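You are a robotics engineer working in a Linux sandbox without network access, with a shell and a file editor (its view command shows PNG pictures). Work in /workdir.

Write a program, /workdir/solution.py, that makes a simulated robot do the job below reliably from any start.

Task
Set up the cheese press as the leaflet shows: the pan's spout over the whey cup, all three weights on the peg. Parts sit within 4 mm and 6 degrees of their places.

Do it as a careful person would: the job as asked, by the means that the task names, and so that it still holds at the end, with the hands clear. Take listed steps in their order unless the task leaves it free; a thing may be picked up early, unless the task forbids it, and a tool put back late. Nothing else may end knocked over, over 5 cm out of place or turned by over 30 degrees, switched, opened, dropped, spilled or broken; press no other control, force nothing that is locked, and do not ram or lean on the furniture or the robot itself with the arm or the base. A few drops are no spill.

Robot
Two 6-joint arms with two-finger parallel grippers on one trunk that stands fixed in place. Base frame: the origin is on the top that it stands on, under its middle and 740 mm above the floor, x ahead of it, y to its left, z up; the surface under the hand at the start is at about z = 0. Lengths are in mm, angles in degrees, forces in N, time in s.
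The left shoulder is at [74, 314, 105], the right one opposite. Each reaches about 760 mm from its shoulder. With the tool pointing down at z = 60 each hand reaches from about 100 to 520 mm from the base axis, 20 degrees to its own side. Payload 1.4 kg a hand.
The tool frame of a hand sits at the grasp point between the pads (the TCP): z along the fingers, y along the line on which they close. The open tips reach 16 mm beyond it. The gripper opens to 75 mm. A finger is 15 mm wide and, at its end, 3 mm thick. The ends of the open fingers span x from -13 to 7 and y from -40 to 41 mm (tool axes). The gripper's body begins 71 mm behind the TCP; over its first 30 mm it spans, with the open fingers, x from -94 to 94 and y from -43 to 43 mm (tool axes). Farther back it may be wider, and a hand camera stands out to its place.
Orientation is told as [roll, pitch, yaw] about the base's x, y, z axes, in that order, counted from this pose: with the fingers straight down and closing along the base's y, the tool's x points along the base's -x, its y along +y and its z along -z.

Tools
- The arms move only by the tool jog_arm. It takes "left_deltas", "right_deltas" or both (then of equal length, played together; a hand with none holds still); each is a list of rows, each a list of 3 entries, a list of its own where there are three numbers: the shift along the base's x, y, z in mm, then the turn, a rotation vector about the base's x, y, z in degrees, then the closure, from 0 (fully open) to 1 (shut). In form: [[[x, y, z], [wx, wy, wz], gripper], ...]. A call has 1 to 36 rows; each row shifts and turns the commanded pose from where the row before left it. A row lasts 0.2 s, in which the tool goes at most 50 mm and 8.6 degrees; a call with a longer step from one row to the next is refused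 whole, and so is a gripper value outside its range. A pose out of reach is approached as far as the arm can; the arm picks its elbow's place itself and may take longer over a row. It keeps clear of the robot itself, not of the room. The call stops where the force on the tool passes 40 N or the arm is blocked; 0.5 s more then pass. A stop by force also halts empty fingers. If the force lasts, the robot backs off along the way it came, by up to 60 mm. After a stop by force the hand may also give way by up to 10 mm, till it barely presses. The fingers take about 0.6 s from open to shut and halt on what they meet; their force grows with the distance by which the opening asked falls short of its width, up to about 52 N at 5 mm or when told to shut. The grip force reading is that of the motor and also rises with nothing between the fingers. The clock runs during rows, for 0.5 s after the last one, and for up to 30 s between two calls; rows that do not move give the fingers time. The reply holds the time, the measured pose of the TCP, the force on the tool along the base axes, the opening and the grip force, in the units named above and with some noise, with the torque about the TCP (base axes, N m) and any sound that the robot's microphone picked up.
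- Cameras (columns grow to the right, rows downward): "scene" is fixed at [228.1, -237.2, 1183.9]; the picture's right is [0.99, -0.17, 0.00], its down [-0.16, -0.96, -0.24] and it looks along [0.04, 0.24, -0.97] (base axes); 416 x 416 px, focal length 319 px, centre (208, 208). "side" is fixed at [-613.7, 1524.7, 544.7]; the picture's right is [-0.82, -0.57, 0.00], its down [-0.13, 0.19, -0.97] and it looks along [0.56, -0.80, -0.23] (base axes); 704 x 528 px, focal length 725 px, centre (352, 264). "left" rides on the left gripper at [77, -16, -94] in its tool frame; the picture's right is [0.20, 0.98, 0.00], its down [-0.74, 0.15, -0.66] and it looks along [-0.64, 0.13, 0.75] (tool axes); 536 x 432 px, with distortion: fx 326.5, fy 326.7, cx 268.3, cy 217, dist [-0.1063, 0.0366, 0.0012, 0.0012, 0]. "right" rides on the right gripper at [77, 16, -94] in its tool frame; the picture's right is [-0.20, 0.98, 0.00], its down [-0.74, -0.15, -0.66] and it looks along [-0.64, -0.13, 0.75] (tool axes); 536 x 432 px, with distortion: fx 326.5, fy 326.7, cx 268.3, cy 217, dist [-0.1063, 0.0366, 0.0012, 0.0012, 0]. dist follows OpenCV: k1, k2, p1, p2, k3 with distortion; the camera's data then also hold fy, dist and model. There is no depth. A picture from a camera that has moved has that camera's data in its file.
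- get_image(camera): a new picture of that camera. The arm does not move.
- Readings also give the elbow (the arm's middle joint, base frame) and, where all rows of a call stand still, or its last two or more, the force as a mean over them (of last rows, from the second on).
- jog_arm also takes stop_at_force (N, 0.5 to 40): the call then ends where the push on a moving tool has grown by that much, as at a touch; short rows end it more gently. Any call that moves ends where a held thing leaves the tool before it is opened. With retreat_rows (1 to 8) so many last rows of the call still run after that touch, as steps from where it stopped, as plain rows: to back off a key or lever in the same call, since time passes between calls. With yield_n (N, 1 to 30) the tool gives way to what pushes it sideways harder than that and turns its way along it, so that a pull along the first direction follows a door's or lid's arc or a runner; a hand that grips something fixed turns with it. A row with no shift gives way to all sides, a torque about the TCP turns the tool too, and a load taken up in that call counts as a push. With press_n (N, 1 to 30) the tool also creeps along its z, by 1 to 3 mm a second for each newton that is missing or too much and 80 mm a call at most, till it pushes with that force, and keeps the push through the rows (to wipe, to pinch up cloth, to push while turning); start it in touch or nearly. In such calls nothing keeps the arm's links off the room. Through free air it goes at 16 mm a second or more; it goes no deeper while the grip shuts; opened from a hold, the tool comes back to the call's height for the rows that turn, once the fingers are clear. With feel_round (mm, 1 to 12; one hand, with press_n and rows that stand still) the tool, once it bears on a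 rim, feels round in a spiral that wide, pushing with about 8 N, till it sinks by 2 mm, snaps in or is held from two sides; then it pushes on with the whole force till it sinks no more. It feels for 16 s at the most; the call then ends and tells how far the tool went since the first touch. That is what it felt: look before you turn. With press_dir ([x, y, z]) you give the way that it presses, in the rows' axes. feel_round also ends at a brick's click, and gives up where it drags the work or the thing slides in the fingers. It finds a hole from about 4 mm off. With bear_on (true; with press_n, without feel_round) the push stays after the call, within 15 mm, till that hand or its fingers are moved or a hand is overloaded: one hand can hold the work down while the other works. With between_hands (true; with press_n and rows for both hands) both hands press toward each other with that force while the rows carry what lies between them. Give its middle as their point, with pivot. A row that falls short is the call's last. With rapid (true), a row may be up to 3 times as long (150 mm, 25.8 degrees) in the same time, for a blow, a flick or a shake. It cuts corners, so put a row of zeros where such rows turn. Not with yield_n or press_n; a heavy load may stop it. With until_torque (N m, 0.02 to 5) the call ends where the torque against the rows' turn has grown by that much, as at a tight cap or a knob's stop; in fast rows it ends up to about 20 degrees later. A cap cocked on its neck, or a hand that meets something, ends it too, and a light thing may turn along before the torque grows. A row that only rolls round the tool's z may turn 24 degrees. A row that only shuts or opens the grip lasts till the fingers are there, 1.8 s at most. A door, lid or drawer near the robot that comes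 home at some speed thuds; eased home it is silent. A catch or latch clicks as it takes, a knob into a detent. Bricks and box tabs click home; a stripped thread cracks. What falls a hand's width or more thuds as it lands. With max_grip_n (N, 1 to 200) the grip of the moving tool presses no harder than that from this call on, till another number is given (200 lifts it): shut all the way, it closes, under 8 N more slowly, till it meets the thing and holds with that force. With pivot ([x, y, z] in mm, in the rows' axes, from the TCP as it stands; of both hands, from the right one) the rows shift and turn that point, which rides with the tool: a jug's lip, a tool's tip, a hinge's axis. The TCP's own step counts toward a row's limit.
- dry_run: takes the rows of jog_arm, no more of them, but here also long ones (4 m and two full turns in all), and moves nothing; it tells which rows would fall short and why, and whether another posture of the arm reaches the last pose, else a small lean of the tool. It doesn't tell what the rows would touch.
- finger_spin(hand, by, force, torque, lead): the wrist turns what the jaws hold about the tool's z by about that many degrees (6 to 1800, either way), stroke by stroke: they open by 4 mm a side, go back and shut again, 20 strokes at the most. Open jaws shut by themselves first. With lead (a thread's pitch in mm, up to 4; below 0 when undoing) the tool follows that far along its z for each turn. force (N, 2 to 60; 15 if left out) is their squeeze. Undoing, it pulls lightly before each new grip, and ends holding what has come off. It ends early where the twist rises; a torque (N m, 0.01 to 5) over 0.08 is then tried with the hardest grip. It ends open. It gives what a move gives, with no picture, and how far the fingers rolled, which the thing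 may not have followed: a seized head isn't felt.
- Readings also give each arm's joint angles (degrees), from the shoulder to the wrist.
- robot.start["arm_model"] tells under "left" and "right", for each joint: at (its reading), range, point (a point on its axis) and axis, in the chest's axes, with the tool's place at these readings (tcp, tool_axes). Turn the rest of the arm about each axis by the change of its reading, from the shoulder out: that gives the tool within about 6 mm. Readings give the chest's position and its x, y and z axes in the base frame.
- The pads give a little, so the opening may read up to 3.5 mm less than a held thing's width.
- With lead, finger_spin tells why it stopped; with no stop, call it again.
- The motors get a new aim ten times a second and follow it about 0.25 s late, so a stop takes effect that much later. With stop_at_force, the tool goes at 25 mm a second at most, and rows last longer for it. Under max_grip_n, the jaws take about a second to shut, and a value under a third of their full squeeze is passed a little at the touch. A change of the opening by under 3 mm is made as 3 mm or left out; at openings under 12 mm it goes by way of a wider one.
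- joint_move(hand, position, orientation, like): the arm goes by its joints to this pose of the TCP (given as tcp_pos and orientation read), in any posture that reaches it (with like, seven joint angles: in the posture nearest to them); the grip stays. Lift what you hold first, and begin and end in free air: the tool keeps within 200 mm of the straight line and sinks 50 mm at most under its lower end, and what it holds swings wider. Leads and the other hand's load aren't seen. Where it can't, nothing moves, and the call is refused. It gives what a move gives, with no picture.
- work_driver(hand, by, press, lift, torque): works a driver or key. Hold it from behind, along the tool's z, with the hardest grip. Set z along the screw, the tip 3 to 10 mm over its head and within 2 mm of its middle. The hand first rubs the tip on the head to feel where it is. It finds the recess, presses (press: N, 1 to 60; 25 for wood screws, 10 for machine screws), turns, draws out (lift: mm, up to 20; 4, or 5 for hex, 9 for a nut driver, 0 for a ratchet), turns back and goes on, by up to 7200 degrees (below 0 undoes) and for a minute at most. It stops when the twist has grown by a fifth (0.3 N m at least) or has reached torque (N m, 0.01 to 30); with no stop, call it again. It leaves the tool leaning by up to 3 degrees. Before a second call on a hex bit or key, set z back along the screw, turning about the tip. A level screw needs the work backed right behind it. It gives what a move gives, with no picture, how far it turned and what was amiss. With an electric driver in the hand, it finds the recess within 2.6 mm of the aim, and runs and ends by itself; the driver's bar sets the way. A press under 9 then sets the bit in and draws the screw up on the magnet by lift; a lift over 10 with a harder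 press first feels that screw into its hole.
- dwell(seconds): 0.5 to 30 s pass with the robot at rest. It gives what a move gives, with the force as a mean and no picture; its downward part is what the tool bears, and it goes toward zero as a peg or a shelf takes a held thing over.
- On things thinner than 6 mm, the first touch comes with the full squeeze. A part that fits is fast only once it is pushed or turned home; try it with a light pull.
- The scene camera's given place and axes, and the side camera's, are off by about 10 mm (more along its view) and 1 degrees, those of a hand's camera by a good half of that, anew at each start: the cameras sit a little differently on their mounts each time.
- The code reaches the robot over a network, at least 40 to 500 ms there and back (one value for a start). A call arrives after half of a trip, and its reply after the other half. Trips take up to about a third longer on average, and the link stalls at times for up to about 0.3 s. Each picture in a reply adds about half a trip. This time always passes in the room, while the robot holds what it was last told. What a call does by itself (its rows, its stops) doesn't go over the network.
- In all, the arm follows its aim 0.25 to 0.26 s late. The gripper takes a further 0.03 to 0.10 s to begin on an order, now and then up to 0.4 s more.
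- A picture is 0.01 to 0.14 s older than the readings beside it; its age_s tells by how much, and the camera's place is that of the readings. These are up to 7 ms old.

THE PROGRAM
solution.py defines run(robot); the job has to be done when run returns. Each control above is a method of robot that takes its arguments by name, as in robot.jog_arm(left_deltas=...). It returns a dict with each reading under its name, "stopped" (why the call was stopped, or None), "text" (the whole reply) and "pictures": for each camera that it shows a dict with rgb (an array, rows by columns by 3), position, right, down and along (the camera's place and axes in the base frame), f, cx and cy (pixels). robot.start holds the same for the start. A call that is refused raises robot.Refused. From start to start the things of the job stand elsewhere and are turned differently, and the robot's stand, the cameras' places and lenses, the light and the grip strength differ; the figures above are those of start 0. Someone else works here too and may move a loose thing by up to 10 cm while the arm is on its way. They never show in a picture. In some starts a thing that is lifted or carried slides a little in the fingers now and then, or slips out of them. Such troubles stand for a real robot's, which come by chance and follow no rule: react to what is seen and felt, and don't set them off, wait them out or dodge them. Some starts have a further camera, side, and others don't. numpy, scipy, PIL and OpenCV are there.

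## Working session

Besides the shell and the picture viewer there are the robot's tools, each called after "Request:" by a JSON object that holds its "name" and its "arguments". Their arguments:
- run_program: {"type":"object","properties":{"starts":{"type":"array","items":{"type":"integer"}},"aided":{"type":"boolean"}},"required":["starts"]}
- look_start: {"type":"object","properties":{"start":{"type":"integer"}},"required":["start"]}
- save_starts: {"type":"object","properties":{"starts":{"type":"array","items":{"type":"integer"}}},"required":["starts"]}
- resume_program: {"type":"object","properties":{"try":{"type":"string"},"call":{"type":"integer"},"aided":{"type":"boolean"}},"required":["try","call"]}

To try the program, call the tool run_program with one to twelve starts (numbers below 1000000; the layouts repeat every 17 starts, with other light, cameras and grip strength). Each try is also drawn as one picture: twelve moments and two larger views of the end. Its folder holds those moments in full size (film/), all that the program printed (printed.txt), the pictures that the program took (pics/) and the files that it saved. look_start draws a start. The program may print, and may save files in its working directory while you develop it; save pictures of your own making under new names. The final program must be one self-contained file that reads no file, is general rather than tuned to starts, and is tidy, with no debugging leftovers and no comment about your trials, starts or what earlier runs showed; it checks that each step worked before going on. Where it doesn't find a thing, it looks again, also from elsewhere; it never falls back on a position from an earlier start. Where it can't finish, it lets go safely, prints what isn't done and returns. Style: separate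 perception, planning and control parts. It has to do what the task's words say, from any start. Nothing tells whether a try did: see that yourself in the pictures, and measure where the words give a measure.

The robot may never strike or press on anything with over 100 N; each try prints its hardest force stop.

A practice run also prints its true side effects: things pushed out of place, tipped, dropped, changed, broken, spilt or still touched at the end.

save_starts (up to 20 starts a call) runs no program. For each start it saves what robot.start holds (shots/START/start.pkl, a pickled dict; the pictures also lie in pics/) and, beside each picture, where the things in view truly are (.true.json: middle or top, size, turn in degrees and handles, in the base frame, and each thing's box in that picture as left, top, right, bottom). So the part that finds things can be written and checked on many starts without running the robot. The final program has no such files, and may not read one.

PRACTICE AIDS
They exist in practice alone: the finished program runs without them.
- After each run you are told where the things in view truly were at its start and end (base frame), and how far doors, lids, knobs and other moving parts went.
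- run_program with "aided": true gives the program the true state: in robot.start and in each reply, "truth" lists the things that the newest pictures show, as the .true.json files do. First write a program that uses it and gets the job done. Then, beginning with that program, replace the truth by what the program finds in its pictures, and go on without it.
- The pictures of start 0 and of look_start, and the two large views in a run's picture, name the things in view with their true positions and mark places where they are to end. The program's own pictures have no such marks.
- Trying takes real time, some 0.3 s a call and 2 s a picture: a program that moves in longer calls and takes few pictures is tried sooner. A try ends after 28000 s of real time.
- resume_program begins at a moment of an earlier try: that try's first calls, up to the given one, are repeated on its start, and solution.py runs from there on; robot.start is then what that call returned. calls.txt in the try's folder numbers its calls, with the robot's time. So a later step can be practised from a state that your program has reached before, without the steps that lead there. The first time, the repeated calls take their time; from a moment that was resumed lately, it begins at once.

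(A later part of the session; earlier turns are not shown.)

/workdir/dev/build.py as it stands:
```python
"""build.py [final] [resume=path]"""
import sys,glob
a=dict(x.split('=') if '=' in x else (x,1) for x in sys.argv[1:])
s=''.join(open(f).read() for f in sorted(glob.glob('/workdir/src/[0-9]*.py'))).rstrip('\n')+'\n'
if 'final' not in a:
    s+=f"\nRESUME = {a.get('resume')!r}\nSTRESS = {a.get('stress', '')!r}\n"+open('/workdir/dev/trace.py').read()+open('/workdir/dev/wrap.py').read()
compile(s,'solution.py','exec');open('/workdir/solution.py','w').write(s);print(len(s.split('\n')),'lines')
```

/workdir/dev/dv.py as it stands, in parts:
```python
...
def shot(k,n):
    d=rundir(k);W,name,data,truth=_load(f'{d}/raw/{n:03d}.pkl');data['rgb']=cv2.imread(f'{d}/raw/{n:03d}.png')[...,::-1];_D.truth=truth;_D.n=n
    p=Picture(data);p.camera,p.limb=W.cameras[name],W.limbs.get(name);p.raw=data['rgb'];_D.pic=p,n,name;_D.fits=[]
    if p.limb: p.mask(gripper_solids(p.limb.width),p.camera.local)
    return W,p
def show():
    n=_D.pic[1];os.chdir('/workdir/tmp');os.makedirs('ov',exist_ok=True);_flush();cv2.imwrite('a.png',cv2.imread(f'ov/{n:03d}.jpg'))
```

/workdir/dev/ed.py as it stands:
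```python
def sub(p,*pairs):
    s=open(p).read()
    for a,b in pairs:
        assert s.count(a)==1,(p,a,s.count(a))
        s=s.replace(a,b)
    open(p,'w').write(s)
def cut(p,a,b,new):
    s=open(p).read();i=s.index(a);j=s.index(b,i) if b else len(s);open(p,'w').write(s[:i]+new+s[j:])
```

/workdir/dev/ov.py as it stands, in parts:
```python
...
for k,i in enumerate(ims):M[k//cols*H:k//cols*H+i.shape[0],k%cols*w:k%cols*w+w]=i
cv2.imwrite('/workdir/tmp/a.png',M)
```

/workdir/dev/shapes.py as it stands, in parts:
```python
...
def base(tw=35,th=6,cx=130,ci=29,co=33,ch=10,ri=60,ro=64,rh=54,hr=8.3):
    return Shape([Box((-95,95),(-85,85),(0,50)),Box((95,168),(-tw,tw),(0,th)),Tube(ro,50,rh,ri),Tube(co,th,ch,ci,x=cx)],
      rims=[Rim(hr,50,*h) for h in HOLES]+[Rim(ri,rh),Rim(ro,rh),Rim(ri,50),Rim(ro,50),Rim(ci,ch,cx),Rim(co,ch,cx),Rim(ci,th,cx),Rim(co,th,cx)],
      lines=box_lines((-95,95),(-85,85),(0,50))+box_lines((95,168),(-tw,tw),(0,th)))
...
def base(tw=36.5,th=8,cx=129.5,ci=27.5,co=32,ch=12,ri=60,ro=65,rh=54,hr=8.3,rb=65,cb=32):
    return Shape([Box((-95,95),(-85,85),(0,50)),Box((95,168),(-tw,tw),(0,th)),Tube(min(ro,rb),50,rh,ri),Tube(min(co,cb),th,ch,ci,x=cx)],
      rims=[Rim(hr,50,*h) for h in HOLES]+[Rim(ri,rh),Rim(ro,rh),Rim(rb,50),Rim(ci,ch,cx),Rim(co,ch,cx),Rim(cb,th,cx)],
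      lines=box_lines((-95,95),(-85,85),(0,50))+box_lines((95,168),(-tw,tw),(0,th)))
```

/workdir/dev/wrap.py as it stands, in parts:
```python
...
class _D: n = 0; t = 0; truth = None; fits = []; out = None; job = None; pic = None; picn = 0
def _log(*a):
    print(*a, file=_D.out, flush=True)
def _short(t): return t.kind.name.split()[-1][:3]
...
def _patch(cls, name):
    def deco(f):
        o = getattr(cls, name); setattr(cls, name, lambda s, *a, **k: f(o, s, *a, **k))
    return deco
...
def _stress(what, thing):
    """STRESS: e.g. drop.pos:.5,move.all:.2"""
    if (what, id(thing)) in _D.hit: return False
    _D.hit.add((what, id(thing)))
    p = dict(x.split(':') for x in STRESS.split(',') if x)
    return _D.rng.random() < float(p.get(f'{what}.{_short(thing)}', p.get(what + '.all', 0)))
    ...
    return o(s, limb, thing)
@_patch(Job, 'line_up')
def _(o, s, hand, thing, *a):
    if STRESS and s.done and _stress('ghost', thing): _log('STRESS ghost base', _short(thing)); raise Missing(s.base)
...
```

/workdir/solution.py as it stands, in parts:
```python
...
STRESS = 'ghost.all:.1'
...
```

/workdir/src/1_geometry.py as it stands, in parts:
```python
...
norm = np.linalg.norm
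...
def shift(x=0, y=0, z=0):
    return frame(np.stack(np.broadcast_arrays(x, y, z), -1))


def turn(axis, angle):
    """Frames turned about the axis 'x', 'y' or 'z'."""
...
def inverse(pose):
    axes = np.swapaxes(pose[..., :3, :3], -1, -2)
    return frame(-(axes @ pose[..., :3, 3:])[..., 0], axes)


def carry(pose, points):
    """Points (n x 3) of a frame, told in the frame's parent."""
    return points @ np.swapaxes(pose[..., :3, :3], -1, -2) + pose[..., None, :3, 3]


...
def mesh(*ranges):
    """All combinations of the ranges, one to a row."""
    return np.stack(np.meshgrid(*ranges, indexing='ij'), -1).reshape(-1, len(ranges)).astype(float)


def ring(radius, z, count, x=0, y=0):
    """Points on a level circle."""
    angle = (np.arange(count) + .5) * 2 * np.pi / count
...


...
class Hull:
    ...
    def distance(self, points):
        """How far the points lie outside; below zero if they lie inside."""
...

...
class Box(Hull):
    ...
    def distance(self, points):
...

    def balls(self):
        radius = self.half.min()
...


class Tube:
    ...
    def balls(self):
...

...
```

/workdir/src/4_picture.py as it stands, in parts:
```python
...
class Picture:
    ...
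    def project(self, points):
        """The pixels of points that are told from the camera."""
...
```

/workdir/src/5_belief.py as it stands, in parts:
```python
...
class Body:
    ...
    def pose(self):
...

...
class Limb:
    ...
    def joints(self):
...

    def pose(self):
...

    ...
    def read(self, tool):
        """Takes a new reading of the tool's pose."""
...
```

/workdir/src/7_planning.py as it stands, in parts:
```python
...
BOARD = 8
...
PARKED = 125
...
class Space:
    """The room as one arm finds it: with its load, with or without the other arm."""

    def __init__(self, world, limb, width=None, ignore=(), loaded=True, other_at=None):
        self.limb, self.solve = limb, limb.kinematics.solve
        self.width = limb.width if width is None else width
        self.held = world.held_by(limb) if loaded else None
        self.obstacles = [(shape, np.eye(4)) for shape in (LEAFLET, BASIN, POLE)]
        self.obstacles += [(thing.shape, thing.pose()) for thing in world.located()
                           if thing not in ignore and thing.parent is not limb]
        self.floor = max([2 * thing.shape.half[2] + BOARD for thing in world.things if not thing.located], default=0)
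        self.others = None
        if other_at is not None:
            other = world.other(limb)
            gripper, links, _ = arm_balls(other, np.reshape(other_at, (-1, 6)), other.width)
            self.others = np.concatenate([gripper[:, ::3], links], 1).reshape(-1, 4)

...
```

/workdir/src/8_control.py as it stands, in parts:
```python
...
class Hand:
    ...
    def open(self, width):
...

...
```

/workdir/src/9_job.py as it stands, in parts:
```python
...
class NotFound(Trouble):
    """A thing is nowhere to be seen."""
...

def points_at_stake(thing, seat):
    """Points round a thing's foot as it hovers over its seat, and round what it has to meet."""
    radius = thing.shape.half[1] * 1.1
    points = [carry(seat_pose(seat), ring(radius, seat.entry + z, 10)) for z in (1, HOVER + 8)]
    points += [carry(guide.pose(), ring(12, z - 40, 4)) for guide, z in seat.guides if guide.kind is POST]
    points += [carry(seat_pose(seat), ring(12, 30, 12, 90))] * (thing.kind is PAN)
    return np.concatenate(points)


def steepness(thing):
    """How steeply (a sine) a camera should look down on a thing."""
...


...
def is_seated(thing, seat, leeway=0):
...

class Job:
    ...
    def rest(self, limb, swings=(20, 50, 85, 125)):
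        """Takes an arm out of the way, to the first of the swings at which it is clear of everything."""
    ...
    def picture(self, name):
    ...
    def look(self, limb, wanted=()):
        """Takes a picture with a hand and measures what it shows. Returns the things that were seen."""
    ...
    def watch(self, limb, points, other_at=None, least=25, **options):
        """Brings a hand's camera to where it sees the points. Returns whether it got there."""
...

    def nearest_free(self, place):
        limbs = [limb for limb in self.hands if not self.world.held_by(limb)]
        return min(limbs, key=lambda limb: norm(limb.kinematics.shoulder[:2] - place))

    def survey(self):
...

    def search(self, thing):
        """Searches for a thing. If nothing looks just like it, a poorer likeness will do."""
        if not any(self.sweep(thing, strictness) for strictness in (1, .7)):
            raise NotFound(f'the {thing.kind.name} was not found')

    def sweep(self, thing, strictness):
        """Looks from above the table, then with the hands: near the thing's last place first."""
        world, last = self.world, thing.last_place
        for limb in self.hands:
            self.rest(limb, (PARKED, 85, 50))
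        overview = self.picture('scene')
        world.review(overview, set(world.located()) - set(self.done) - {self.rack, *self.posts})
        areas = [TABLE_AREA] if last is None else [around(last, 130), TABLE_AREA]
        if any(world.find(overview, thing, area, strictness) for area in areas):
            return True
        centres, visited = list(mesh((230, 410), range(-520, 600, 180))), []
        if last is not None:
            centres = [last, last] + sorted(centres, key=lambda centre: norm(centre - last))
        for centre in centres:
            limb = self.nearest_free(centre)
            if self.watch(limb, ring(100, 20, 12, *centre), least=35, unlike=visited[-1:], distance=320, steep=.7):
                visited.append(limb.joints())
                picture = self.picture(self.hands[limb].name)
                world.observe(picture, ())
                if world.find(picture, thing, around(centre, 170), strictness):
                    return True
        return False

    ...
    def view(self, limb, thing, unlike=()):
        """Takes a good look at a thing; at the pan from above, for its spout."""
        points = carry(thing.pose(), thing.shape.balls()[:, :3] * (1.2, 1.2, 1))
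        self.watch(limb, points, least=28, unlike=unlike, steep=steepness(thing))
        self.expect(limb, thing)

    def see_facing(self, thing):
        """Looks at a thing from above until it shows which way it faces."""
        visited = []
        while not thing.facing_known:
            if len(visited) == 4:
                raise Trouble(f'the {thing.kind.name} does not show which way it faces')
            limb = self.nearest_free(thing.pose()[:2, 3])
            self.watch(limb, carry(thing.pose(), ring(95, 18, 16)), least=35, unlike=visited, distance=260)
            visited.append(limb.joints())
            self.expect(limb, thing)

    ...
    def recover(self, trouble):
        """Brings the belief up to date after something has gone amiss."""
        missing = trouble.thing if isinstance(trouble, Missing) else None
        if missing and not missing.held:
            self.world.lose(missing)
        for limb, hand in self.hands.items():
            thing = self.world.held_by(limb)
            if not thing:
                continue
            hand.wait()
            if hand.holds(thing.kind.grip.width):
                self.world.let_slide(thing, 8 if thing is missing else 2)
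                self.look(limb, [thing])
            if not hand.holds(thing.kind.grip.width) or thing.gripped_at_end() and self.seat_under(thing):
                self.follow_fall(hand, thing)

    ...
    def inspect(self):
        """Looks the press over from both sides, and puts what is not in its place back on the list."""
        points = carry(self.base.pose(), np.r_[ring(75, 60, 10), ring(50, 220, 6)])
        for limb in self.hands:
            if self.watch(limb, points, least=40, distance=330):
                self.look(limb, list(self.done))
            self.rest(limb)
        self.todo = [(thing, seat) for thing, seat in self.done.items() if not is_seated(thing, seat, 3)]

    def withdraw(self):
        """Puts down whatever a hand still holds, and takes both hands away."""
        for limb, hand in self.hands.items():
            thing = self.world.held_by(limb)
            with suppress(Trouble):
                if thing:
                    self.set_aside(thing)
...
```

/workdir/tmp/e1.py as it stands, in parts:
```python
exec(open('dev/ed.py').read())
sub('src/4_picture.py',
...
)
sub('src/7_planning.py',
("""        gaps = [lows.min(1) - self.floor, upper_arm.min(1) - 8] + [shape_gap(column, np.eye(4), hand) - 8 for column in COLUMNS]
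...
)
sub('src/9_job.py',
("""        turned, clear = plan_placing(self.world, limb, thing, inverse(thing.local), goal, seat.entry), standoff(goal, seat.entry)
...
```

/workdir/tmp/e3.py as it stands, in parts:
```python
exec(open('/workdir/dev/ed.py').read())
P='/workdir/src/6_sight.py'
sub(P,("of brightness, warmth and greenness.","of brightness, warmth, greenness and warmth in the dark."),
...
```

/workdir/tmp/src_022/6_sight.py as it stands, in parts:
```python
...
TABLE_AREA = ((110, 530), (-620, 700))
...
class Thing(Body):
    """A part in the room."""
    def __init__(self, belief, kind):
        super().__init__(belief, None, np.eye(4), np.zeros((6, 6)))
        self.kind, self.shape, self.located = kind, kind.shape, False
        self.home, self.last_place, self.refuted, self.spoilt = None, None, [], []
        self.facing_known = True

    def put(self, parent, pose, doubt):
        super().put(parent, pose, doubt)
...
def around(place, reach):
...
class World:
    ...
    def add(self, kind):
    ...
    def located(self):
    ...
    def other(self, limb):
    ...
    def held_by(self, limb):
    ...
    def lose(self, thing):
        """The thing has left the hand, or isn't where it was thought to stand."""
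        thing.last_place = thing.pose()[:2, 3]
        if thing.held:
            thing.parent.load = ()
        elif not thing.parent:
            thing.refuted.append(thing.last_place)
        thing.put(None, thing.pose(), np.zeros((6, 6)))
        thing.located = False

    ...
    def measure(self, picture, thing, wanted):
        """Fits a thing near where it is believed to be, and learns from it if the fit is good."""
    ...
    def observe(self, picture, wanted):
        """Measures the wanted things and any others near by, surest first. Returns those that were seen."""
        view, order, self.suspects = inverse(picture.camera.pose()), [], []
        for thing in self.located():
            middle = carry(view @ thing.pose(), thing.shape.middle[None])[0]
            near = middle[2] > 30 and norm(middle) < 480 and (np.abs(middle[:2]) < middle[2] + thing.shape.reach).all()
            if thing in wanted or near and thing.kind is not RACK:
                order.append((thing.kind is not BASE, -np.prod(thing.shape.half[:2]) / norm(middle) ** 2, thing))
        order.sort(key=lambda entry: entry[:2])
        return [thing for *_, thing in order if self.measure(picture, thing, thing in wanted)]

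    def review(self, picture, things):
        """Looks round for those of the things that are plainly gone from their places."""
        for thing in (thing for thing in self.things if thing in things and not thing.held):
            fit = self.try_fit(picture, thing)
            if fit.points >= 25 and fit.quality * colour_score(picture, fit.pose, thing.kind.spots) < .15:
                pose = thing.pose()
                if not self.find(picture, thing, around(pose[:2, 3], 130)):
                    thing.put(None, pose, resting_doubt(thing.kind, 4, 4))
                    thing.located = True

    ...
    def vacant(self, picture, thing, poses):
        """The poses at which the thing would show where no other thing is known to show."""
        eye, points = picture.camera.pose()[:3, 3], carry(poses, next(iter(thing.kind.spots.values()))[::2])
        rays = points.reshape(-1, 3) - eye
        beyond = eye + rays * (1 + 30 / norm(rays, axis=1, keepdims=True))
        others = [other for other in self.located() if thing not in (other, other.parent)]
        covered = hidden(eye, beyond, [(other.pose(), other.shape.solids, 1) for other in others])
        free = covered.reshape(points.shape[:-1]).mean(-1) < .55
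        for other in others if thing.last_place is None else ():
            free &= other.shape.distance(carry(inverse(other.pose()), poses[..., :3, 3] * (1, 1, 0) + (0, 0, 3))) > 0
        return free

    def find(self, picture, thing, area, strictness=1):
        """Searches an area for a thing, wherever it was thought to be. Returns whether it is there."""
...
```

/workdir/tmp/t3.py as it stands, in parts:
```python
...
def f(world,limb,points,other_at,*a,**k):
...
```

```bash
cd /workdir; for f in runs/0*/out.txt; do awk -v r=$(echo $f | cut -d/ -f2) '/^STRESS drop/{s=1} /^(pick|place|line_up|lower) /{st=$1" "$2} /^pick /{n++; s=0} /held thing left/&&/ ! /&&!s{getline l; match(l,/to\[[^]]*\] off\[[^]]*\]/); print r, "pick#"n, st, substr(l,RSTART,RLENGTH)}' $f; done; for s in 237:pan 240:cup 241:fol; do grep -B2 -A9 'TROUBLE.*Missing' runs/023_start${s%:*}/out.txt | grep -E "see|find" | grep -oE "(find ${s#*:}.*|~?${s#*:}[^ ]*)" | tr '\n' ' '; echo; done
```

```text
018_start122 pick#1 pick cup to[ 181 -381   75] off[ 0.2 -0.2  1.1]
018_start122 pick#6 pick mou to[271 -26 110] off[ 2.1 -0.4  0.4]
018_start122 pick#15 place pla to[364 228 290] off[-27.6 296.5 -79. ]
018_start122 pick#19 pick wei to[256 406  66] off[3.8 3.7 9.1]
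018_start123 pick#12 pick wei to[466 298  64] off[ 9.1 -0.7 16.6]
019_start212 pick#5 pick mou to[ 420 -228  114] off[ 7.8  0.8 10.6]
021_start217 pick#13 pick wei to[448 422  69] off[14.7  4.1 18.8]
021_start226 pick#16 pick wei to[363 353  68] off[13.7  1.  16.1]
023_start238 pick#3 place pan to[289  85  94] off[ -44.9 -233.2    5.8]
~pan8/317d5[3,-103,6|0/0] pan find pan True [ 217.7 -100.3    6.9] [-10,-6,7|2/0] pan 
~cup5/192d2[-59,1,-1|5/0] find cup True [ 377.9 -475.6    6.9] [12,5,-1|5/0] 
~fol10/244d3[-4,-68,-0|1/0] find fol True [ 439.  -219.9    7.1] [1,4,-1|3/0] 
```

```bash
cd /workdir; cat > tmp/e2.py <<'E'
exec(open('dev/ed.py').read())
sub('src/6_sight.py',
("""        self.facing_known = True

    def put(""","""        self.facing_known, self.in_doubt, self.fell = True, False, False

    def put("""),
("""        thing.last_place = thing.pose()[:2, 3]
        if thing.held:
""","""        thing.last_place, thing.fell = thing.pose()[:2, 3], thing.held
        if thing.held:
"""),
("""        \"\"\"Measures the wanted things and any others near by, surest first. Returns those that were seen.\"\"\"
""","""        \"\"\"Measures the wanted things and any others near by, surest first.

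        Returns those that were seen, and those that they stand on.
        \"\"\"
"""),
("""        return [thing for *_, thing in order if self.measure(picture, thing, thing in wanted)]
""","""        seen = [thing for *_, thing in order if self.measure(picture, thing, thing in wanted)]
        seen += [thing.parent for thing in seen if thing.parent in self.things]
        self.suspects = [thing for thing in self.suspects if thing not in seen]
        return seen
"""),
("""        \"\"\"The poses at which the thing would show where no other thing is known to show.\"\"\"
""","""        \"\"\"The poses at which the thing would neither show nor stand where another one is known to.\"\"\"
"""),
("""        for other in others if thing.last_place is None else ():
            free &= other.shape.distance(carry(inverse(other.pose()), poses[..., :3, 3] * (1, 1, 0) + (0, 0, 3))) > 0
""","""        for other in () if thing.fell else others:
            free &= other.shape.distance(carry(inverse(other.pose()), poses[..., :3, 3] * (1, 1, 0) + (0, 0, 12))) > 0
"""),
)
sub('src/7_planning.py',
("""        self.floor = max([2 * thing.shape.half[2] + BOARD for thing in world.things if not thing.located], default=0)
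""","""        astray = [thing for thing in world.things if thing.in_doubt or not thing.located]
        self.floor = max([2 * thing.shape.half[2] + BOARD for thing in astray], default=0)
"""),
("""    \"\"\"The room as one arm finds it: with its load, with or without the other arm.\"\"\"
""","""    \"\"\"The room as one arm finds it: with its load, with or without the other arm.

    While a thing's place is not known, the floor is raised to that thing's height.
    \"\"\"
"""))
cut('src/9_job.py',"    def search(self, thing):","        for centre in centres:",'''    def look_again(self, thing):
        """Whether a thing that did not show is in its place after all, as seen from other sides."""
        thing.in_doubt = True
        try:
            for limb in self.free_limbs(thing.pose()[:2, 3]):
                self.watch(limb, points_round(thing), least=35, unlike=[limb.joints()], distance=280, steep=.6)
                if thing in self.look(limb, [thing]):
                    return True
            return False
        finally:
            thing.in_doubt = False

    def search(self, thing):
        """Searches near a thing's last place, then everywhere; at last for a poorer likeness, too."""
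        last, grid = thing.last_place, mesh((230, 410), range(-520, 600, 180))
        rounds = [(TABLE_AREA, grid)]
        if last is not None:
            rounds = [(around(last, 130), [last, last]), (TABLE_AREA, grid[norm(grid - last, axis=1).argsort()])]
        if not any(self.sweep(thing, area, centres, strictness) for strictness in (1, .7) for area, centres in rounds):
            raise NotFound(f'the {thing.kind.name} was not found')

    def sweep(self, thing, area, centres, strictness):
        """Looks over an area from above the table, then round the centres with the hands."""
        world, visited = self.world, []
        for limb in self.hands:
            self.rest(limb, (PARKED, 85, 50))
        overview, bearers = self.picture('scene'), [other.parent for other in world.things]
        world.review(overview, [other for other in world.located() if not other.parent and other not in bearers])
        if world.find(overview, thing, area, strictness):
            return True
''')
sub('src/9_job.py',
("""    def nearest_free(self, place):
        limbs = [limb for limb in self.hands if not self.world.held_by(limb)]
        return min(limbs, key=lambda limb: norm(limb.kinematics.shoulder[:2] - place))
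""","""    def free_limbs(self, place):
        \"\"\"The arms that hold nothing, the nearer to a place first.\"\"\"
        limbs = [limb for limb in self.hands if not self.world.held_by(limb)]
        return sorted(limbs, key=lambda limb: norm(limb.kinematics.shoulder[:2] - place))
"""),
("self.nearest_free(centre)","self.free_limbs(centre)[0]"),
("self.nearest_free(thing.pose()[:2, 3])","self.free_limbs(thing.pose()[:2, 3])[0]"),
("""        points = carry(thing.pose(), thing.shape.balls()[:, :3] * (1.2, 1.2, 1))
        self.watch(limb, points, least=28, unlike=unlike, steep=steepness(thing))
""","""        self.watch(limb, points_round(thing), least=28, unlike=unlike, steep=steepness(thing))
"""),
("""def points_at_stake(thing, seat):
""","""def points_round(thing):
    return carry(thing.pose(), thing.shape.balls()[:, :3] * (1.2, 1.2, 1))


def points_at_stake(thing, seat):
"""),
("""        if missing and not missing.held:
""","""        if missing and not missing.held and not self.look_again(missing):
"""),
("""                self.look(limb, list(self.done))
            self.rest(limb)
        self.todo = [(thing, seat) for thing, seat in self.done.items() if not is_seated(thing, seat, 3)]
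""","""                self.look(limb, list(self.done))
            for thing, _ in self.misplaced():
                with suppress(Missing):
                    self.view(limb, thing, [limb.joints()])
            self.rest(limb)
        self.todo = self.misplaced()

    def misplaced(self):
        return [(thing, seat) for thing, seat in self.done.items() if not is_seated(thing, seat, 3)]
"""),
)
sub('src/6_sight.py',
("""        for thing in (thing for thing in self.things if thing in things and not thing.held):
""","""        for thing in things:
"""))
E
python3 tmp/e2.py; python3 dev/build.py final; python3 dev/lint.py | head -5; cat dev/trace.py; cat dev/surveytest.py | head -30
```

```text
2268 lines
unused def run
[(1691, 'def open(self, width):'), (1874, 'self.hands[limb].open(OPENING)'), (2262, "print(f'Stopped: {trouble}.')"), (2265, "print('Not in place:', ', '.join(thing.kind.name for thing, _ in job.t"), (2267, "print('The cheese press is set up.')")]
TRACE = ['survey', 'fit', 'pick', 'place', 'lower', 'release', 'search', 'watch', 'rest', 'recover', 'set_aside', 'learn_arm', 'withdraw', 'line_up', 'inspect', 'see_facing', 'view', 'follow_fall']
"""surveytest.py part parts : first scene picture of each run, finds vs truth"""
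exec(open('/workdir/dev/dv.py').read())
import re
_log=lambda *a:None
a,b=map(int,sys.argv[1:3])
for d in [d for d in sorted(_g.glob('/workdir/runs/0[12]*_start*')) if d.split('/')[-1][:3] in('017','018','019','021','022','023')][a::b]:
    ns=sorted(int(f.split('/')[-1][:-4]) for f in _g.glob(d+'/raw/*.pkl'))
    W,p=shot(d[-12:],ns[0]);w=[];E=[]
    for t in W.things:
        t.__dict__.setdefault('last_place',None);t.__dict__.setdefault('refuted',[])
        ok=W.find(p,t,TABLE_AREA);e=_err(t)
        if not ok: w.append('NO '+_short(t));continue
        if e: E.append((_short(t),np.array(re.findall(r'-?\d+',e)[:2],float)))
    m=np.median([e for _,e in E],0)
    w+=[f'{k}{e-m}' for k,e in E if norm(e-m)>16]
    if w: print(d[-12:],*w,flush=True)
```

```bash
cd /workdir; cat > tmp/e3.py <<'E'
exec(open('dev/ed.py').read())
sub('src/9_job.py',
("""        overview, bearers = self.picture('scene'), [other.parent for other in world.things]
""","""        overview, bearers = self.picture('scene'), [self.rack] + [other.parent for other in world.things]
"""))
sub('dev/surveytest.py',("t.__dict__.setdefault('last_place',None);","t.__dict__.setdefault('last_place',None);t.__dict__.setdefault('fell',False);"))
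sub('dev/trace.py',("'view', ","'view', 'look_again', "))
E
python3 tmp/e3.py; python3 dev/build.py; (timeout 560 python3 dev/surveytest.py 0 2 & timeout 560 python3 dev/surveytest.py 1 2; wait) 2>&1 | tail -30
```

```text
2468 lines
017_start109 NO pla NO pan
017_start108 pan[ -1. -51.]
017_start111 pan[  2. -55.]
019_start212 blo[-18.5 673.5]
```

```bash
cd /workdir; grep -E "find (blo|pla|pan)" runs/019_start212/out.txt runs/017_start109/out.txt | cut -c1-140; cat dev/dv.py | head -30; cat > tmp/t1.py <<'E'
exec(open('/workdir/dev/dv.py').read())
import cv2
ims=[]
for d in ('019_start212','017_start109'):
    ns=sorted(int(f.split('/')[-1][:-4]) for f in _g.glob('/workdir/runs/'+d+'/raw/*.pkl'))
    W,p=shot(d,ns[0]); im=cv2.resize(np.ascontiguousarray(p.raw[...,::-1]),None,fx=1.6,fy=1.6,interpolation=cv2.INTER_CUBIC)
    for t in W.things:
        t.__dict__.update(last_place=None,refuted=[],fell=False)
        if W.find(p,t,TABLE_AREA):
            u=p.project(carry(inverse(p.camera.pose()),t.pose()[None,:3,3]))[0]*1.6
            cv2.putText(im,_short(t),(int(u[0])-14,int(u[1])+4),0,.5,(255,0,255),1)
    ims.append(im)
cv2.imwrite('/workdir/tmp/a.png',np.hstack([cv2.resize(i,(666,666)) for i in ims]))
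E
python3 tmp/t1.py >/dev/null
```

```text
runs/019_start212/out.txt:  #5 find pla True [341.9 579.5   7.9] [13,10,-1|1/0]
runs/019_start212/out.txt:  #5 find pan True [ 259.5 -214.     7.1] [7,12,-0|3/0]
runs/019_start212/out.txt:  #5 find blo True [356.1 259.2   7. ] [-14,683,1|2/16]
runs/019_start212/out.txt:  #126 find blo True [286.1 237.2   7. ] [-84,662,1|2/16]
runs/019_start212/out.txt:  #224 find blo False [353.  222.5   7. ] [-17,646,2|0/16]
runs/017_start109/out.txt:  #5 find pla False [0. 0. 0.] [-242,-441,-8|0/0]
runs/017_start109/out.txt:  #5 find pan False [122.  12.   7.] [-117,300,-1|0/7]
runs/017_start109/out.txt:  #5 find blo True [ 340.  -501.1    6.8] [12,20,-2|1/0]
runs/017_start109/out.txt:  #35 find pla False [0. 0. 0.] [-242,-441,-8|0/0]
runs/017_start109/out.txt:  #38 find pla False [0. 0. 0.] [-242,-441,-8|0/0]
runs/017_start109/out.txt:  #41 find pla False [0. 0. 0.] [-242,-441,-8|0/0]
runs/017_start109/out.txt:  #44 find pla False [0. 0. 0.] [-242,-441,-8|0/0]
runs/017_start109/out.txt:  #47 find pla False [0. 0. 0.] [-242,-441,-8|0/0]
runs/017_start109/out.txt:  #50 find pla True [240.5 438.9   7.4] [-1,-2,-1|0/0]
runs/017_start109/out.txt:  #55 find pan False [410. 164.   7.] [161,449,-1|0/7]
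runs/017_start109/out.txt:  #58 find pan False [  70. -470.    7.] [-174,-233,-1|0/7]
runs/017_start109/out.txt:  #61 find pan True [ 259.4 -255.1    3.5] [-1,-2,-4|7/7]
"""src + wrapper helpers for loading snapshots"""
import glob as _g, os as _o
_o.environ.setdefault('OPENBLAS_NUM_THREADS','1')
for _f in sorted(_g.glob('/workdir/src/[0-9]*.py')): exec(compile(open(_f).read(),_f,'exec'))
RESUME=None;STRESS='';TRACE=[]
exec(compile(open('/workdir/dev/wrap.py').read(),'wrap','exec'))
_D.out=sys.stdout;load=_load;D=_D;flush=_flush;short=_short;err=_err
_fc=_U.find_class
_U.find_class=lambda s,m,n: globals()[n] if m.startswith('<') else pickle.Unpickler.find_class(s,m,n)
def rundir(k): return sorted(_g.glob(f'/workdir/runs/*{k}*'))[-1]
def shot(k,n):
    d=rundir(k);W,name,data,truth=_load(f'{d}/raw/{n:03d}.pkl');data['rgb']=cv2.imread(f'{d}/raw/{n:03d}.png')[...,::-1];_D.truth=truth;_D.n=n
    p=Picture(data);p.camera,p.limb=W.cameras[name],W.limbs.get(name);p.raw=data['rgb'];_D.pic=p,n,name;_D.fits=[]
    if p.limb: p.mask(gripper_solids(p.limb.width),p.camera.local)
    return W,p
def show():
    n=_D.pic[1];os.chdir('/workdir/tmp');os.makedirs('ov',exist_ok=True);_flush();cv2.imwrite('a.png',cv2.imread(f'ov/{n:03d}.jpg'))
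```

View /workdir/tmp/a.png

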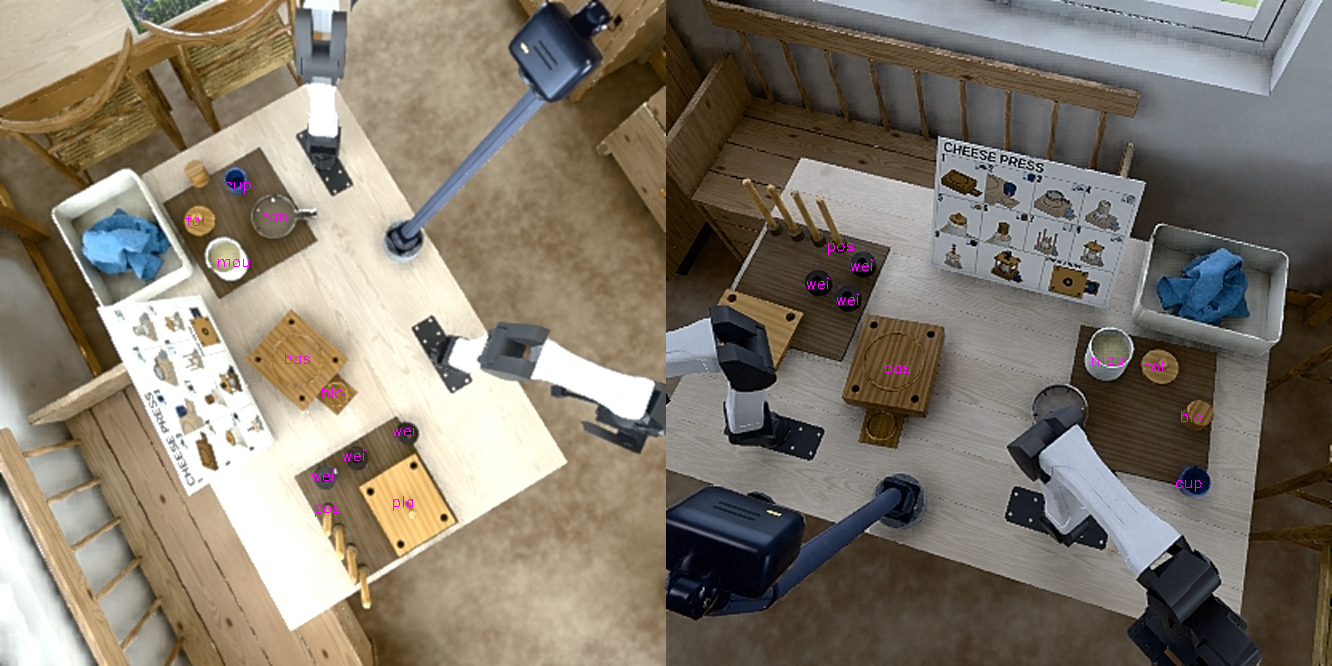

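```bash
cd /workdir; cat > tmp/e4.py <<'E'
exec(open('dev/ed.py').read())
sub('src/6_sight.py',
("""        for other in () if thing.fell else others:
            free &= other.shape.distance(carry(inverse(other.pose()), poses[..., :3, 3] * (1, 1, 0) + (0, 0, 12))) > 0
""","""        feet = poses[:, None, :3, 3] * (1, 1, 0) + np.outer((3, 12), (0, 0, 1))
        for other in () if thing.fell else others:
            free &= other.shape.distance(carry(inverse(other.pose()), feet)).min(1) > 0
"""))
E
python3 tmp/e4.py; (timeout 560 python3 dev/surveytest.py 0 2 & timeout 560 python3 dev/surveytest.py 1 2; wait) 2>&1 | tail -30
```

```text
017_start109 NO pla NO pan
017_start108 pan[ -1. -51.]
017_start111 pan[  2. -55.]
```

```bash
cd /workdir; cat > tmp/e5.py <<'E'
exec(open('dev/ed.py').read())
sub('dev/wrap.py',
("""@_patch(Job, 'line_up')
""","""Thing.in_doubt = Thing.fell = False
@_patch(Job, 'place')
def _(o, s, thing, seat):
    if STRESS and s.done and seat.parent is s.base and 'late' not in _D.hit and _stress('late', thing):
        _D.hit.add('late'); v = ring(_D.rng.uniform(40, 80), 0, 12)[_D.rng.integers(12)]; v[0] = -abs(v[0]); _log('STRESS late base', _short(thing), v)
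        s.base.local = shift(*v) @ s.base.local @ turn('z', _D.rng.uniform(-15, 15))
    return o(s, thing, seat)
@_patch(Job, 'line_up')
"""))
E
python3 tmp/e5.py; python3 dev/build.py stress=ghost.all:.1,late.mou:.2,late.fol:.2,late.blo:.15,late.pos:.08,late.wei:.1; cp -r src tmp/src_024
```

```text
2476 lines
```

Request:
{"name": "run_program", "arguments": {"starts": [242,243,244,245,246,247], "aided": true}}

```text
start 242: the program ran to its end; ended at 1081 s after 856 calls; force stops 0; side effects: none; picture: runs/024_start242/film.png
truly, at the start (base frame, mm): cheese press base middle [363.0, 83.0, 27.0], turned -95.0 degrees; guide post middle [482.0, 548.0, 101.0], turned -87.0 degrees; guide post middle [485.0, 493.0, 101.0], turned -87.0 degrees; guide post middle [488.0, 438.0, 101.0], turned -87.0 degrees; guide post middle [490.0, 383.0, 101.0], turned -87.0 degrees; whey cup middle [255.0, -470.0, 28.0], turned -90.0 degrees; drip pan middle [237.0, -329.0, 18.0], turned 84.0 degrees; filled cheese mould middle [420.0, -280.0, 48.0], turned -90.0 degrees; round follower middle [430.0, -395.0, 27.0], turned -90.0 degrees; pusher block middle [377.0, -512.0, 31.0], turned 82.0 degrees; pressing plate middle [344.0, 465.0, 61.0], turned 12.0 degrees; iron weight middle [279.0, 301.0, 21.0], turned -87.0 degrees; iron weight middle [359.0, 320.0, 21.0], turned 87.0 degrees; iron weight middle [459.0, 309.0, 21.0], turned -87.0 degrees; right press board middle [345.0, -365.0, 4.0], turned -90.0 degrees; left press board middle [373.0, 417.0, 17.0], turned -87.0 degrees
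truly, at the end (base frame, mm): cheese press base middle [363.0, 83.0, 27.0], turned -95.0 degrees; guide post middle [312.0, 197.0, 113.0], turned -141.0 degrees; guide post middle [298.0, 54.0, 113.0], turned -166.0 degrees; guide post middle [436.0, 185.0, 113.0], turned -126.0 degrees; guide post middle [422.0, 42.0, 113.0], turned -135.0 degrees; whey cup middle [354.0, -7.0, 26.0], turned 33.0 degrees; drip pan middle [364.0, 92.0, 60.0], turned -96.0 degrees; filled cheese mould middle [366.0, 119.0, 96.0], turned -39.0 degrees; round follower middle [367.0, 120.0, 129.0], turned -18.0 degrees; pusher block middle [366.0, 119.0, 145.0], turned 174.0 degrees; pressing plate middle [366.0, 120.0, 220.0], turned -95.0 degrees; iron weight middle [365.0, 120.0, 247.0], turned -75.0 degrees; iron weight middle [366.0, 119.0, 221.0], turned 75.0 degrees; iron weight middle [366.0, 121.0, 195.0], turned -128.0 degrees; right press board middle [345.0, -365.0, 4.0], turned -90.0 degrees; left press board middle [373.0, 417.0, 17.0], turned -87.0 degrees
The cheese press is set up.

start 243: the program ran to its end; ended at 985 s after 854 calls; force stops 0; side effects: none; picture: runs/024_start243/film.png
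truly, at the start (base frame, mm): cheese press base middle [350.0, 171.0, 27.0], turned 159.0 degrees; guide post middle [511.0, 607.0, 101.0], turned -92.0 degrees; guide post middle [509.0, 552.0, 101.0], turned -92.0 degrees; guide post middle [508.0, 497.0, 101.0], turned -92.0 degrees; guide post middle [506.0, 442.0, 101.0], turned -92.0 degrees; whey cup middle [317.0, -440.0, 28.0], turned -160.0 degrees; drip pan middle [231.0, -260.0, 18.0], turned 131.0 degrees; filled cheese mould middle [409.0, -183.0, 48.0], turned -147.0 degrees; round follower middle [430.0, -345.0, 27.0], turned -90.0 degrees; pusher block middle [465.0, -451.0, 31.0], turned -91.0 degrees; pressing plate middle [334.0, 532.0, 61.0], turned -92.0 degrees; iron weight middle [232.0, 371.0, 20.0], turned -60.0 degrees; iron weight middle [368.0, 357.0, 21.0], turned -1.0 degrees; iron weight middle [447.0, 355.0, 21.0], turned -12.0 degrees; right press board middle [345.0, -315.0, 4.0], turned -90.0 degrees; left press board middle [392.0, 485.0, 17.0], turned -92.0 degrees
truly, at the end (base frame, mm): cheese press base middle [350.0, 171.0, 27.0], turned 159.0 degrees; guide post middle [340.0, 241.0, 113.0], turned -140.0 degrees; guide post middle [295.0, 126.0, 113.0], turned -166.0 degrees; guide post middle [474.0, 189.0, 113.0], turned -138.0 degrees; guide post middle [429.0, 74.0, 113.0], turned -140.0 degrees; whey cup middle [265.0, 205.0, 26.0], turned -8.0 degrees; drip pan middle [360.0, 167.0, 60.0], turned 159.0 degrees; filled cheese mould middle [384.0, 158.0, 96.0], turned -111.0 degrees; round follower middle [386.0, 157.0, 129.0], turned -26.0 degrees; pusher block middle [386.0, 156.0, 145.0], turned -28.0 degrees; pressing plate middle [386.0, 156.0, 220.0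], turned 159.0 degrees; iron weight middle [385.0, 156.0, 247.0], turned -51.0 degrees; iron weight middle [385.0, 157.0, 221.0], turned -47.0 degrees; iron weight middle [387.0, 156.0, 195.0], turned -44.0 degrees; right press board middle [345.0, -315.0, 4.0], turned -90.0 degrees; left press board middle [392.0, 485.0, 17.0], turned -92.0 degrees
The cheese press is set up.

start 244: the program ran to its end; ended at 1230 s after 910 calls; force stops 0; side effects: none; picture: runs/024_start244/film.png
truly, at the start (base frame, mm): cheese press base middle [246.0, 127.0, 27.0], turned -172.0 degrees; guide post middle [500.0, 552.0, 101.0], turned -89.0 degrees; guide post middle [501.0, 497.0, 101.0], turned -89.0 degrees; guide post middle [502.0, 442.0, 101.0], turned -89.0 degrees; guide post middle [502.0, 387.0, 101.0], turned -89.0 degrees; whey cup middle [325.0, -268.0, 28.0], turned -14.0 degrees; drip pan middle [186.0, -210.0, 17.0], turned 97.0 degrees; filled cheese mould middle [294.0, -400.0, 48.0], turned -95.0 degrees; round follower middle [428.0, -405.0, 27.0], turned -90.0 degrees; pusher block middle [431.0, -488.0, 31.0], turned 83.0 degrees; pressing plate middle [307.0, 466.0, 61.0], turned 95.0 degrees; iron weight middle [257.0, 295.0, 21.0], turned -63.0 degrees; iron weight middle [356.0, 303.0, 21.0], turned -1.0 degrees; iron weight middle [441.0, 295.0, 21.0], turned -66.0 degrees; right press board middle [343.0, -375.0, 4.0], turned -90.0 degrees; left press board middle [387.0, 426.0, 17.0], turned -89.0 degrees
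truly, at the end (base frame, mm): cheese press base middle [246.0, 127.0, 27.0], turned -172.0 degrees; guide post middle [203.0, 184.0, 113.0], turned -158.0 degrees; guide post middle [219.0, 61.0, 113.0], turned -168.0 degrees; guide post middle [345.0, 203.0, 113.0], turned -128.0 degrees; guide post middle [362.0, 80.0, 113.0], turned -138.0 degrees; whey cup middle [155.0, 115.0, 26.0], turned -6.0 degrees; drip pan middle [255.0, 129.0, 60.0], turned -172.0 degrees; filled cheese mould middle [281.0, 133.0, 96.0], turned -12.0 degrees; round follower middle [282.0, 132.0, 129.0], turned -8.0 degrees; pusher block middle [281.0, 132.0, 145.0], turned 180.0 degrees; pressing plate middle [282.0, 131.0, 220.0], turned 8.0 degrees; iron weight middle [281.0, 131.0, 247.0], turned -50.0 degrees; iron weight middle [283.0, 131.0, 221.0], turned 2.0 degrees; iron weight middle [283.0, 131.0, 195.0], turned -54.0 degrees; right press board middle [343.0, -375.0, 4.0], turned -90.0 degrees; left press board middle [387.0, 426.0, 17.0], turned -89.0 degrees
The cheese press is set up.

start 245: the program ran to its end; ended at 1000 s after 843 calls; force stops 0; side effects: none; picture: runs/024_start245/film.png
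truly, at the start (base frame, mm): cheese press base middle [223.0, 100.0, 27.0], turned -174.0 degrees; guide post middle [505.0, 500.0, 101.0], turned -90.0 degrees; guide post middle [505.0, 445.0, 101.0], turned -90.0 degrees; guide post middle [505.0, 390.0, 101.0], turned -90.0 degrees; guide post middle [505.0, 335.0, 101.0], turned -90.0 degrees; whey cup middle [193.0, -533.0, 28.0], turned 43.0 degrees; drip pan middle [236.0, -262.0, 18.0], turned -158.0 degrees; filled cheese mould middle [400.0, -319.0, 48.0], turned -87.0 degrees; round follower middle [417.0, -433.0, 27.0], turned -87.0 degrees; pusher block middle [328.0, -521.0, 31.0], turned -15.0 degrees; pressing plate middle [242.0, 441.0, 61.0], turned -92.0 degrees; iron weight middle [397.0, 342.0, 21.0], turned -116.0 degrees; iron weight middle [380.0, 263.0, 21.0], turned -90.0 degrees; iron weight middle [470.0, 263.0, 21.0], turned -90.0 degrees; right press board middle [330.0, -408.0, 4.0], turned -87.0 degrees; left press board middle [390.0, 375.0, 17.0], turned -90.0 degrees
truly, at the end (base frame, mm): cheese press base middle [223.0, 100.0, 27.0], turned -174.0 degrees; guide post middle [181.0, 158.0, 113.0], turned -154.0 degrees; guide post middle [324.0, 174.0, 113.0], turned -134.0 degrees; guide post middle [195.0, 35.0, 113.0], turned -163.0 degrees; guide post middle [338.0, 51.0, 113.0], turned -144.0 degrees; whey cup middle [133.0, 90.0, 26.0], turned 104.0 degrees; drip pan middle [232.0, 101.0, 60.0], turned -174.0 degrees; filled cheese mould middle [258.0, 103.0, 96.0], turned -4.0 degrees; round follower middle [259.0, 105.0, 129.0], turned 0.0 degrees; pusher block middle [260.0, 106.0, 145.0], turned 85.0 degrees; pressing plate middle [261.0, 104.0, 220.0],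 turned -173.0 degrees; iron weight middle [261.0, 105.0, 221.0], turned 163.0 degrees; iron weight middle [260.0, 104.0, 247.0], turned -114.0 degrees; iron weight middle [260.0, 104.0, 195.0], turned -104.0 degrees; right press board middle [330.0, -408.0, 4.0], turned -87.0 degrees; left press board middle [390.0, 375.0, 17.0], turned -90.0 degrees
The cheese press is set up.

start 246: the program ran to its end; ended at 1044 s after 813 calls; force stops 0; side effects: none; picture: runs/024_start246/film.png
truly, at the start (base frame, mm): cheese press base middle [374.0, 163.0, 27.0], turned 108.0 degrees; guide post middle [505.0, 650.0, 101.0], turned -90.0 degrees; guide post middle [505.0, 595.0, 101.0], turned -90.0 degrees; guide post middle [505.0, 540.0, 101.0], turned -90.0 degrees; guide post middle [505.0, 485.0, 101.0], turned -90.0 degrees; whey cup middle [292.0, -352.0, 28.0], turned 116.0 degrees; drip pan middle [230.0, -212.0, 18.0], turned 154.0 degrees; filled cheese mould middle [411.0, -178.0, 48.0], turned -89.0 degrees; round follower middle [427.0, -314.0, 27.0], turned -43.0 degrees; pusher block middle [370.0, -424.0, 28.0], turned -178.0 degrees; pressing plate middle [330.0, 570.0, 61.0], turned -90.0 degrees; iron weight middle [241.0, 423.0, 21.0], turned 165.0 degrees; iron weight middle [380.0, 413.0, 21.0], turned -90.0 degrees; iron weight middle [470.0, 413.0, 21.0], turned -90.0 degrees; right press board middle [338.0, -264.0, 4.0], turned -89.0 degrees; left press board middle [390.0, 525.0, 17.0], turned -90.0 degrees
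truly, at the end (base frame, mm): cheese press base middle [374.0, 163.0, 27.0], turned 109.0 degrees; guide post middle [305.0, 177.0, 113.0], turned -155.0 degrees; guide post middle [422.0, 217.0, 113.0], turned -143.0 degrees; guide post middle [351.0, 41.0, 113.0], turned -171.0 degrees; guide post middle [468.0, 80.0, 113.0], turned -131.0 degrees; whey cup middle [346.0, 250.0, 26.0], turned 14.0 degrees; drip pan middle [377.0, 155.0, 60.0], turned 109.0 degrees; filled cheese mould middle [384.0, 130.0, 96.0], turned -51.0 degrees; round follower middle [386.0, 129.0, 129.0], turned 9.0 degrees; pusher block middle [385.0, 128.0, 145.0], turned -87.0 degrees; pressing plate middle [388.0, 129.0, 220.0], turned 109.0 degrees; iron weight middle [389.0, 129.0, 247.0], turned 74.0 degrees; iron weight middle [388.0, 130.0, 221.0], turned -137.0 degrees; iron weight middle [389.0, 129.0, 195.0], turned -136.0 degrees; right press board middle [338.0, -264.0, 4.0], turned -89.0 degrees; left press board middle [390.0, 525.0, 17.0], turned -90.0 degrees
The cheese press is set up.

start 247: the program ran to its end; ended at 1372 s after 992 calls; force stops 0; side effects: none; picture: runs/024_start247/film.png
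truly, at the start (base frame, mm): cheese press base middle [334.0, 157.0, 27.0], turned -88.0 degrees; guide post middle [500.0, 642.0, 101.0], turned -89.0 degrees; guide post middle [500.0, 587.0, 101.0], turned -89.0 degrees; guide post middle [501.0, 532.0, 101.0], turned -89.0 degrees; guide post middle [502.0, 477.0, 101.0], turned -89.0 degrees; whey cup middle [292.0, -378.0, 28.0], turned -30.0 degrees; drip pan middle [202.0, -231.0, 18.0], turned 97.0 degrees; filled cheese mould middle [420.0, -180.0, 48.0], turned -90.0 degrees; round follower middle [385.0, -291.0, 27.0], turned -85.0 degrees; pusher block middle [455.0, -399.0, 31.0], turned 72.0 degrees; pressing plate middle [296.0, 565.0, 61.0], turned -8.0 degrees; iron weight middle [278.0, 400.0, 21.0], turned -5.0 degrees; iron weight middle [379.0, 403.0, 21.0], turned -89.0 degrees; iron weight middle [469.0, 405.0, 21.0], turned -89.0 degrees; right press board middle [345.0, -265.0, 4.0], turned -90.0 degrees; left press board middle [387.0, 515.0, 17.0], turned -89.0 degrees
truly, at the end (base frame, mm): cheese press base middle [334.0, 157.0, 27.0], turned -88.0 degrees; guide post middle [268.0, 260.0, 113.0], turned -125.0 degrees; guide post middle [277.0, 116.0, 113.0], turned -166.0 degrees; guide post middle [392.0, 267.0, 113.0], turned -125.0 degrees; guide post middle [400.0, 124.0, 113.0], turned -145.0 degrees; whey cup middle [337.0, 66.0, 26.0], turned 92.0 degrees; drip pan middle [333.0, 165.0, 60.0], turned -88.0 degrees; filled cheese mould middle [333.0, 193.0, 96.0], turned -59.0 degrees; round follower middle [334.0, 194.0, 129.0], turned -28.0 degrees; pusher block middle [335.0, 194.0, 145.0], turned 145.0 degrees; pressing plate middle [337.0, 191.0, 220.0], turned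 -85.0 degrees; iron weight middle [205.0, -258.0, 21.0], turned -135.0 degrees; iron weight middle [337.0, 189.0, 221.0], turned -130.0 degrees; iron weight middle [338.0, 190.0, 195.0], turned -130.0 degrees; right press board middle [345.0, -265.0, 4.0], turned -90.0 degrees; left press board middle [387.0, 515.0, 17.0], turned -89.0 degrees
Stopped: the weight is not in its place.
Not in place: weight
```

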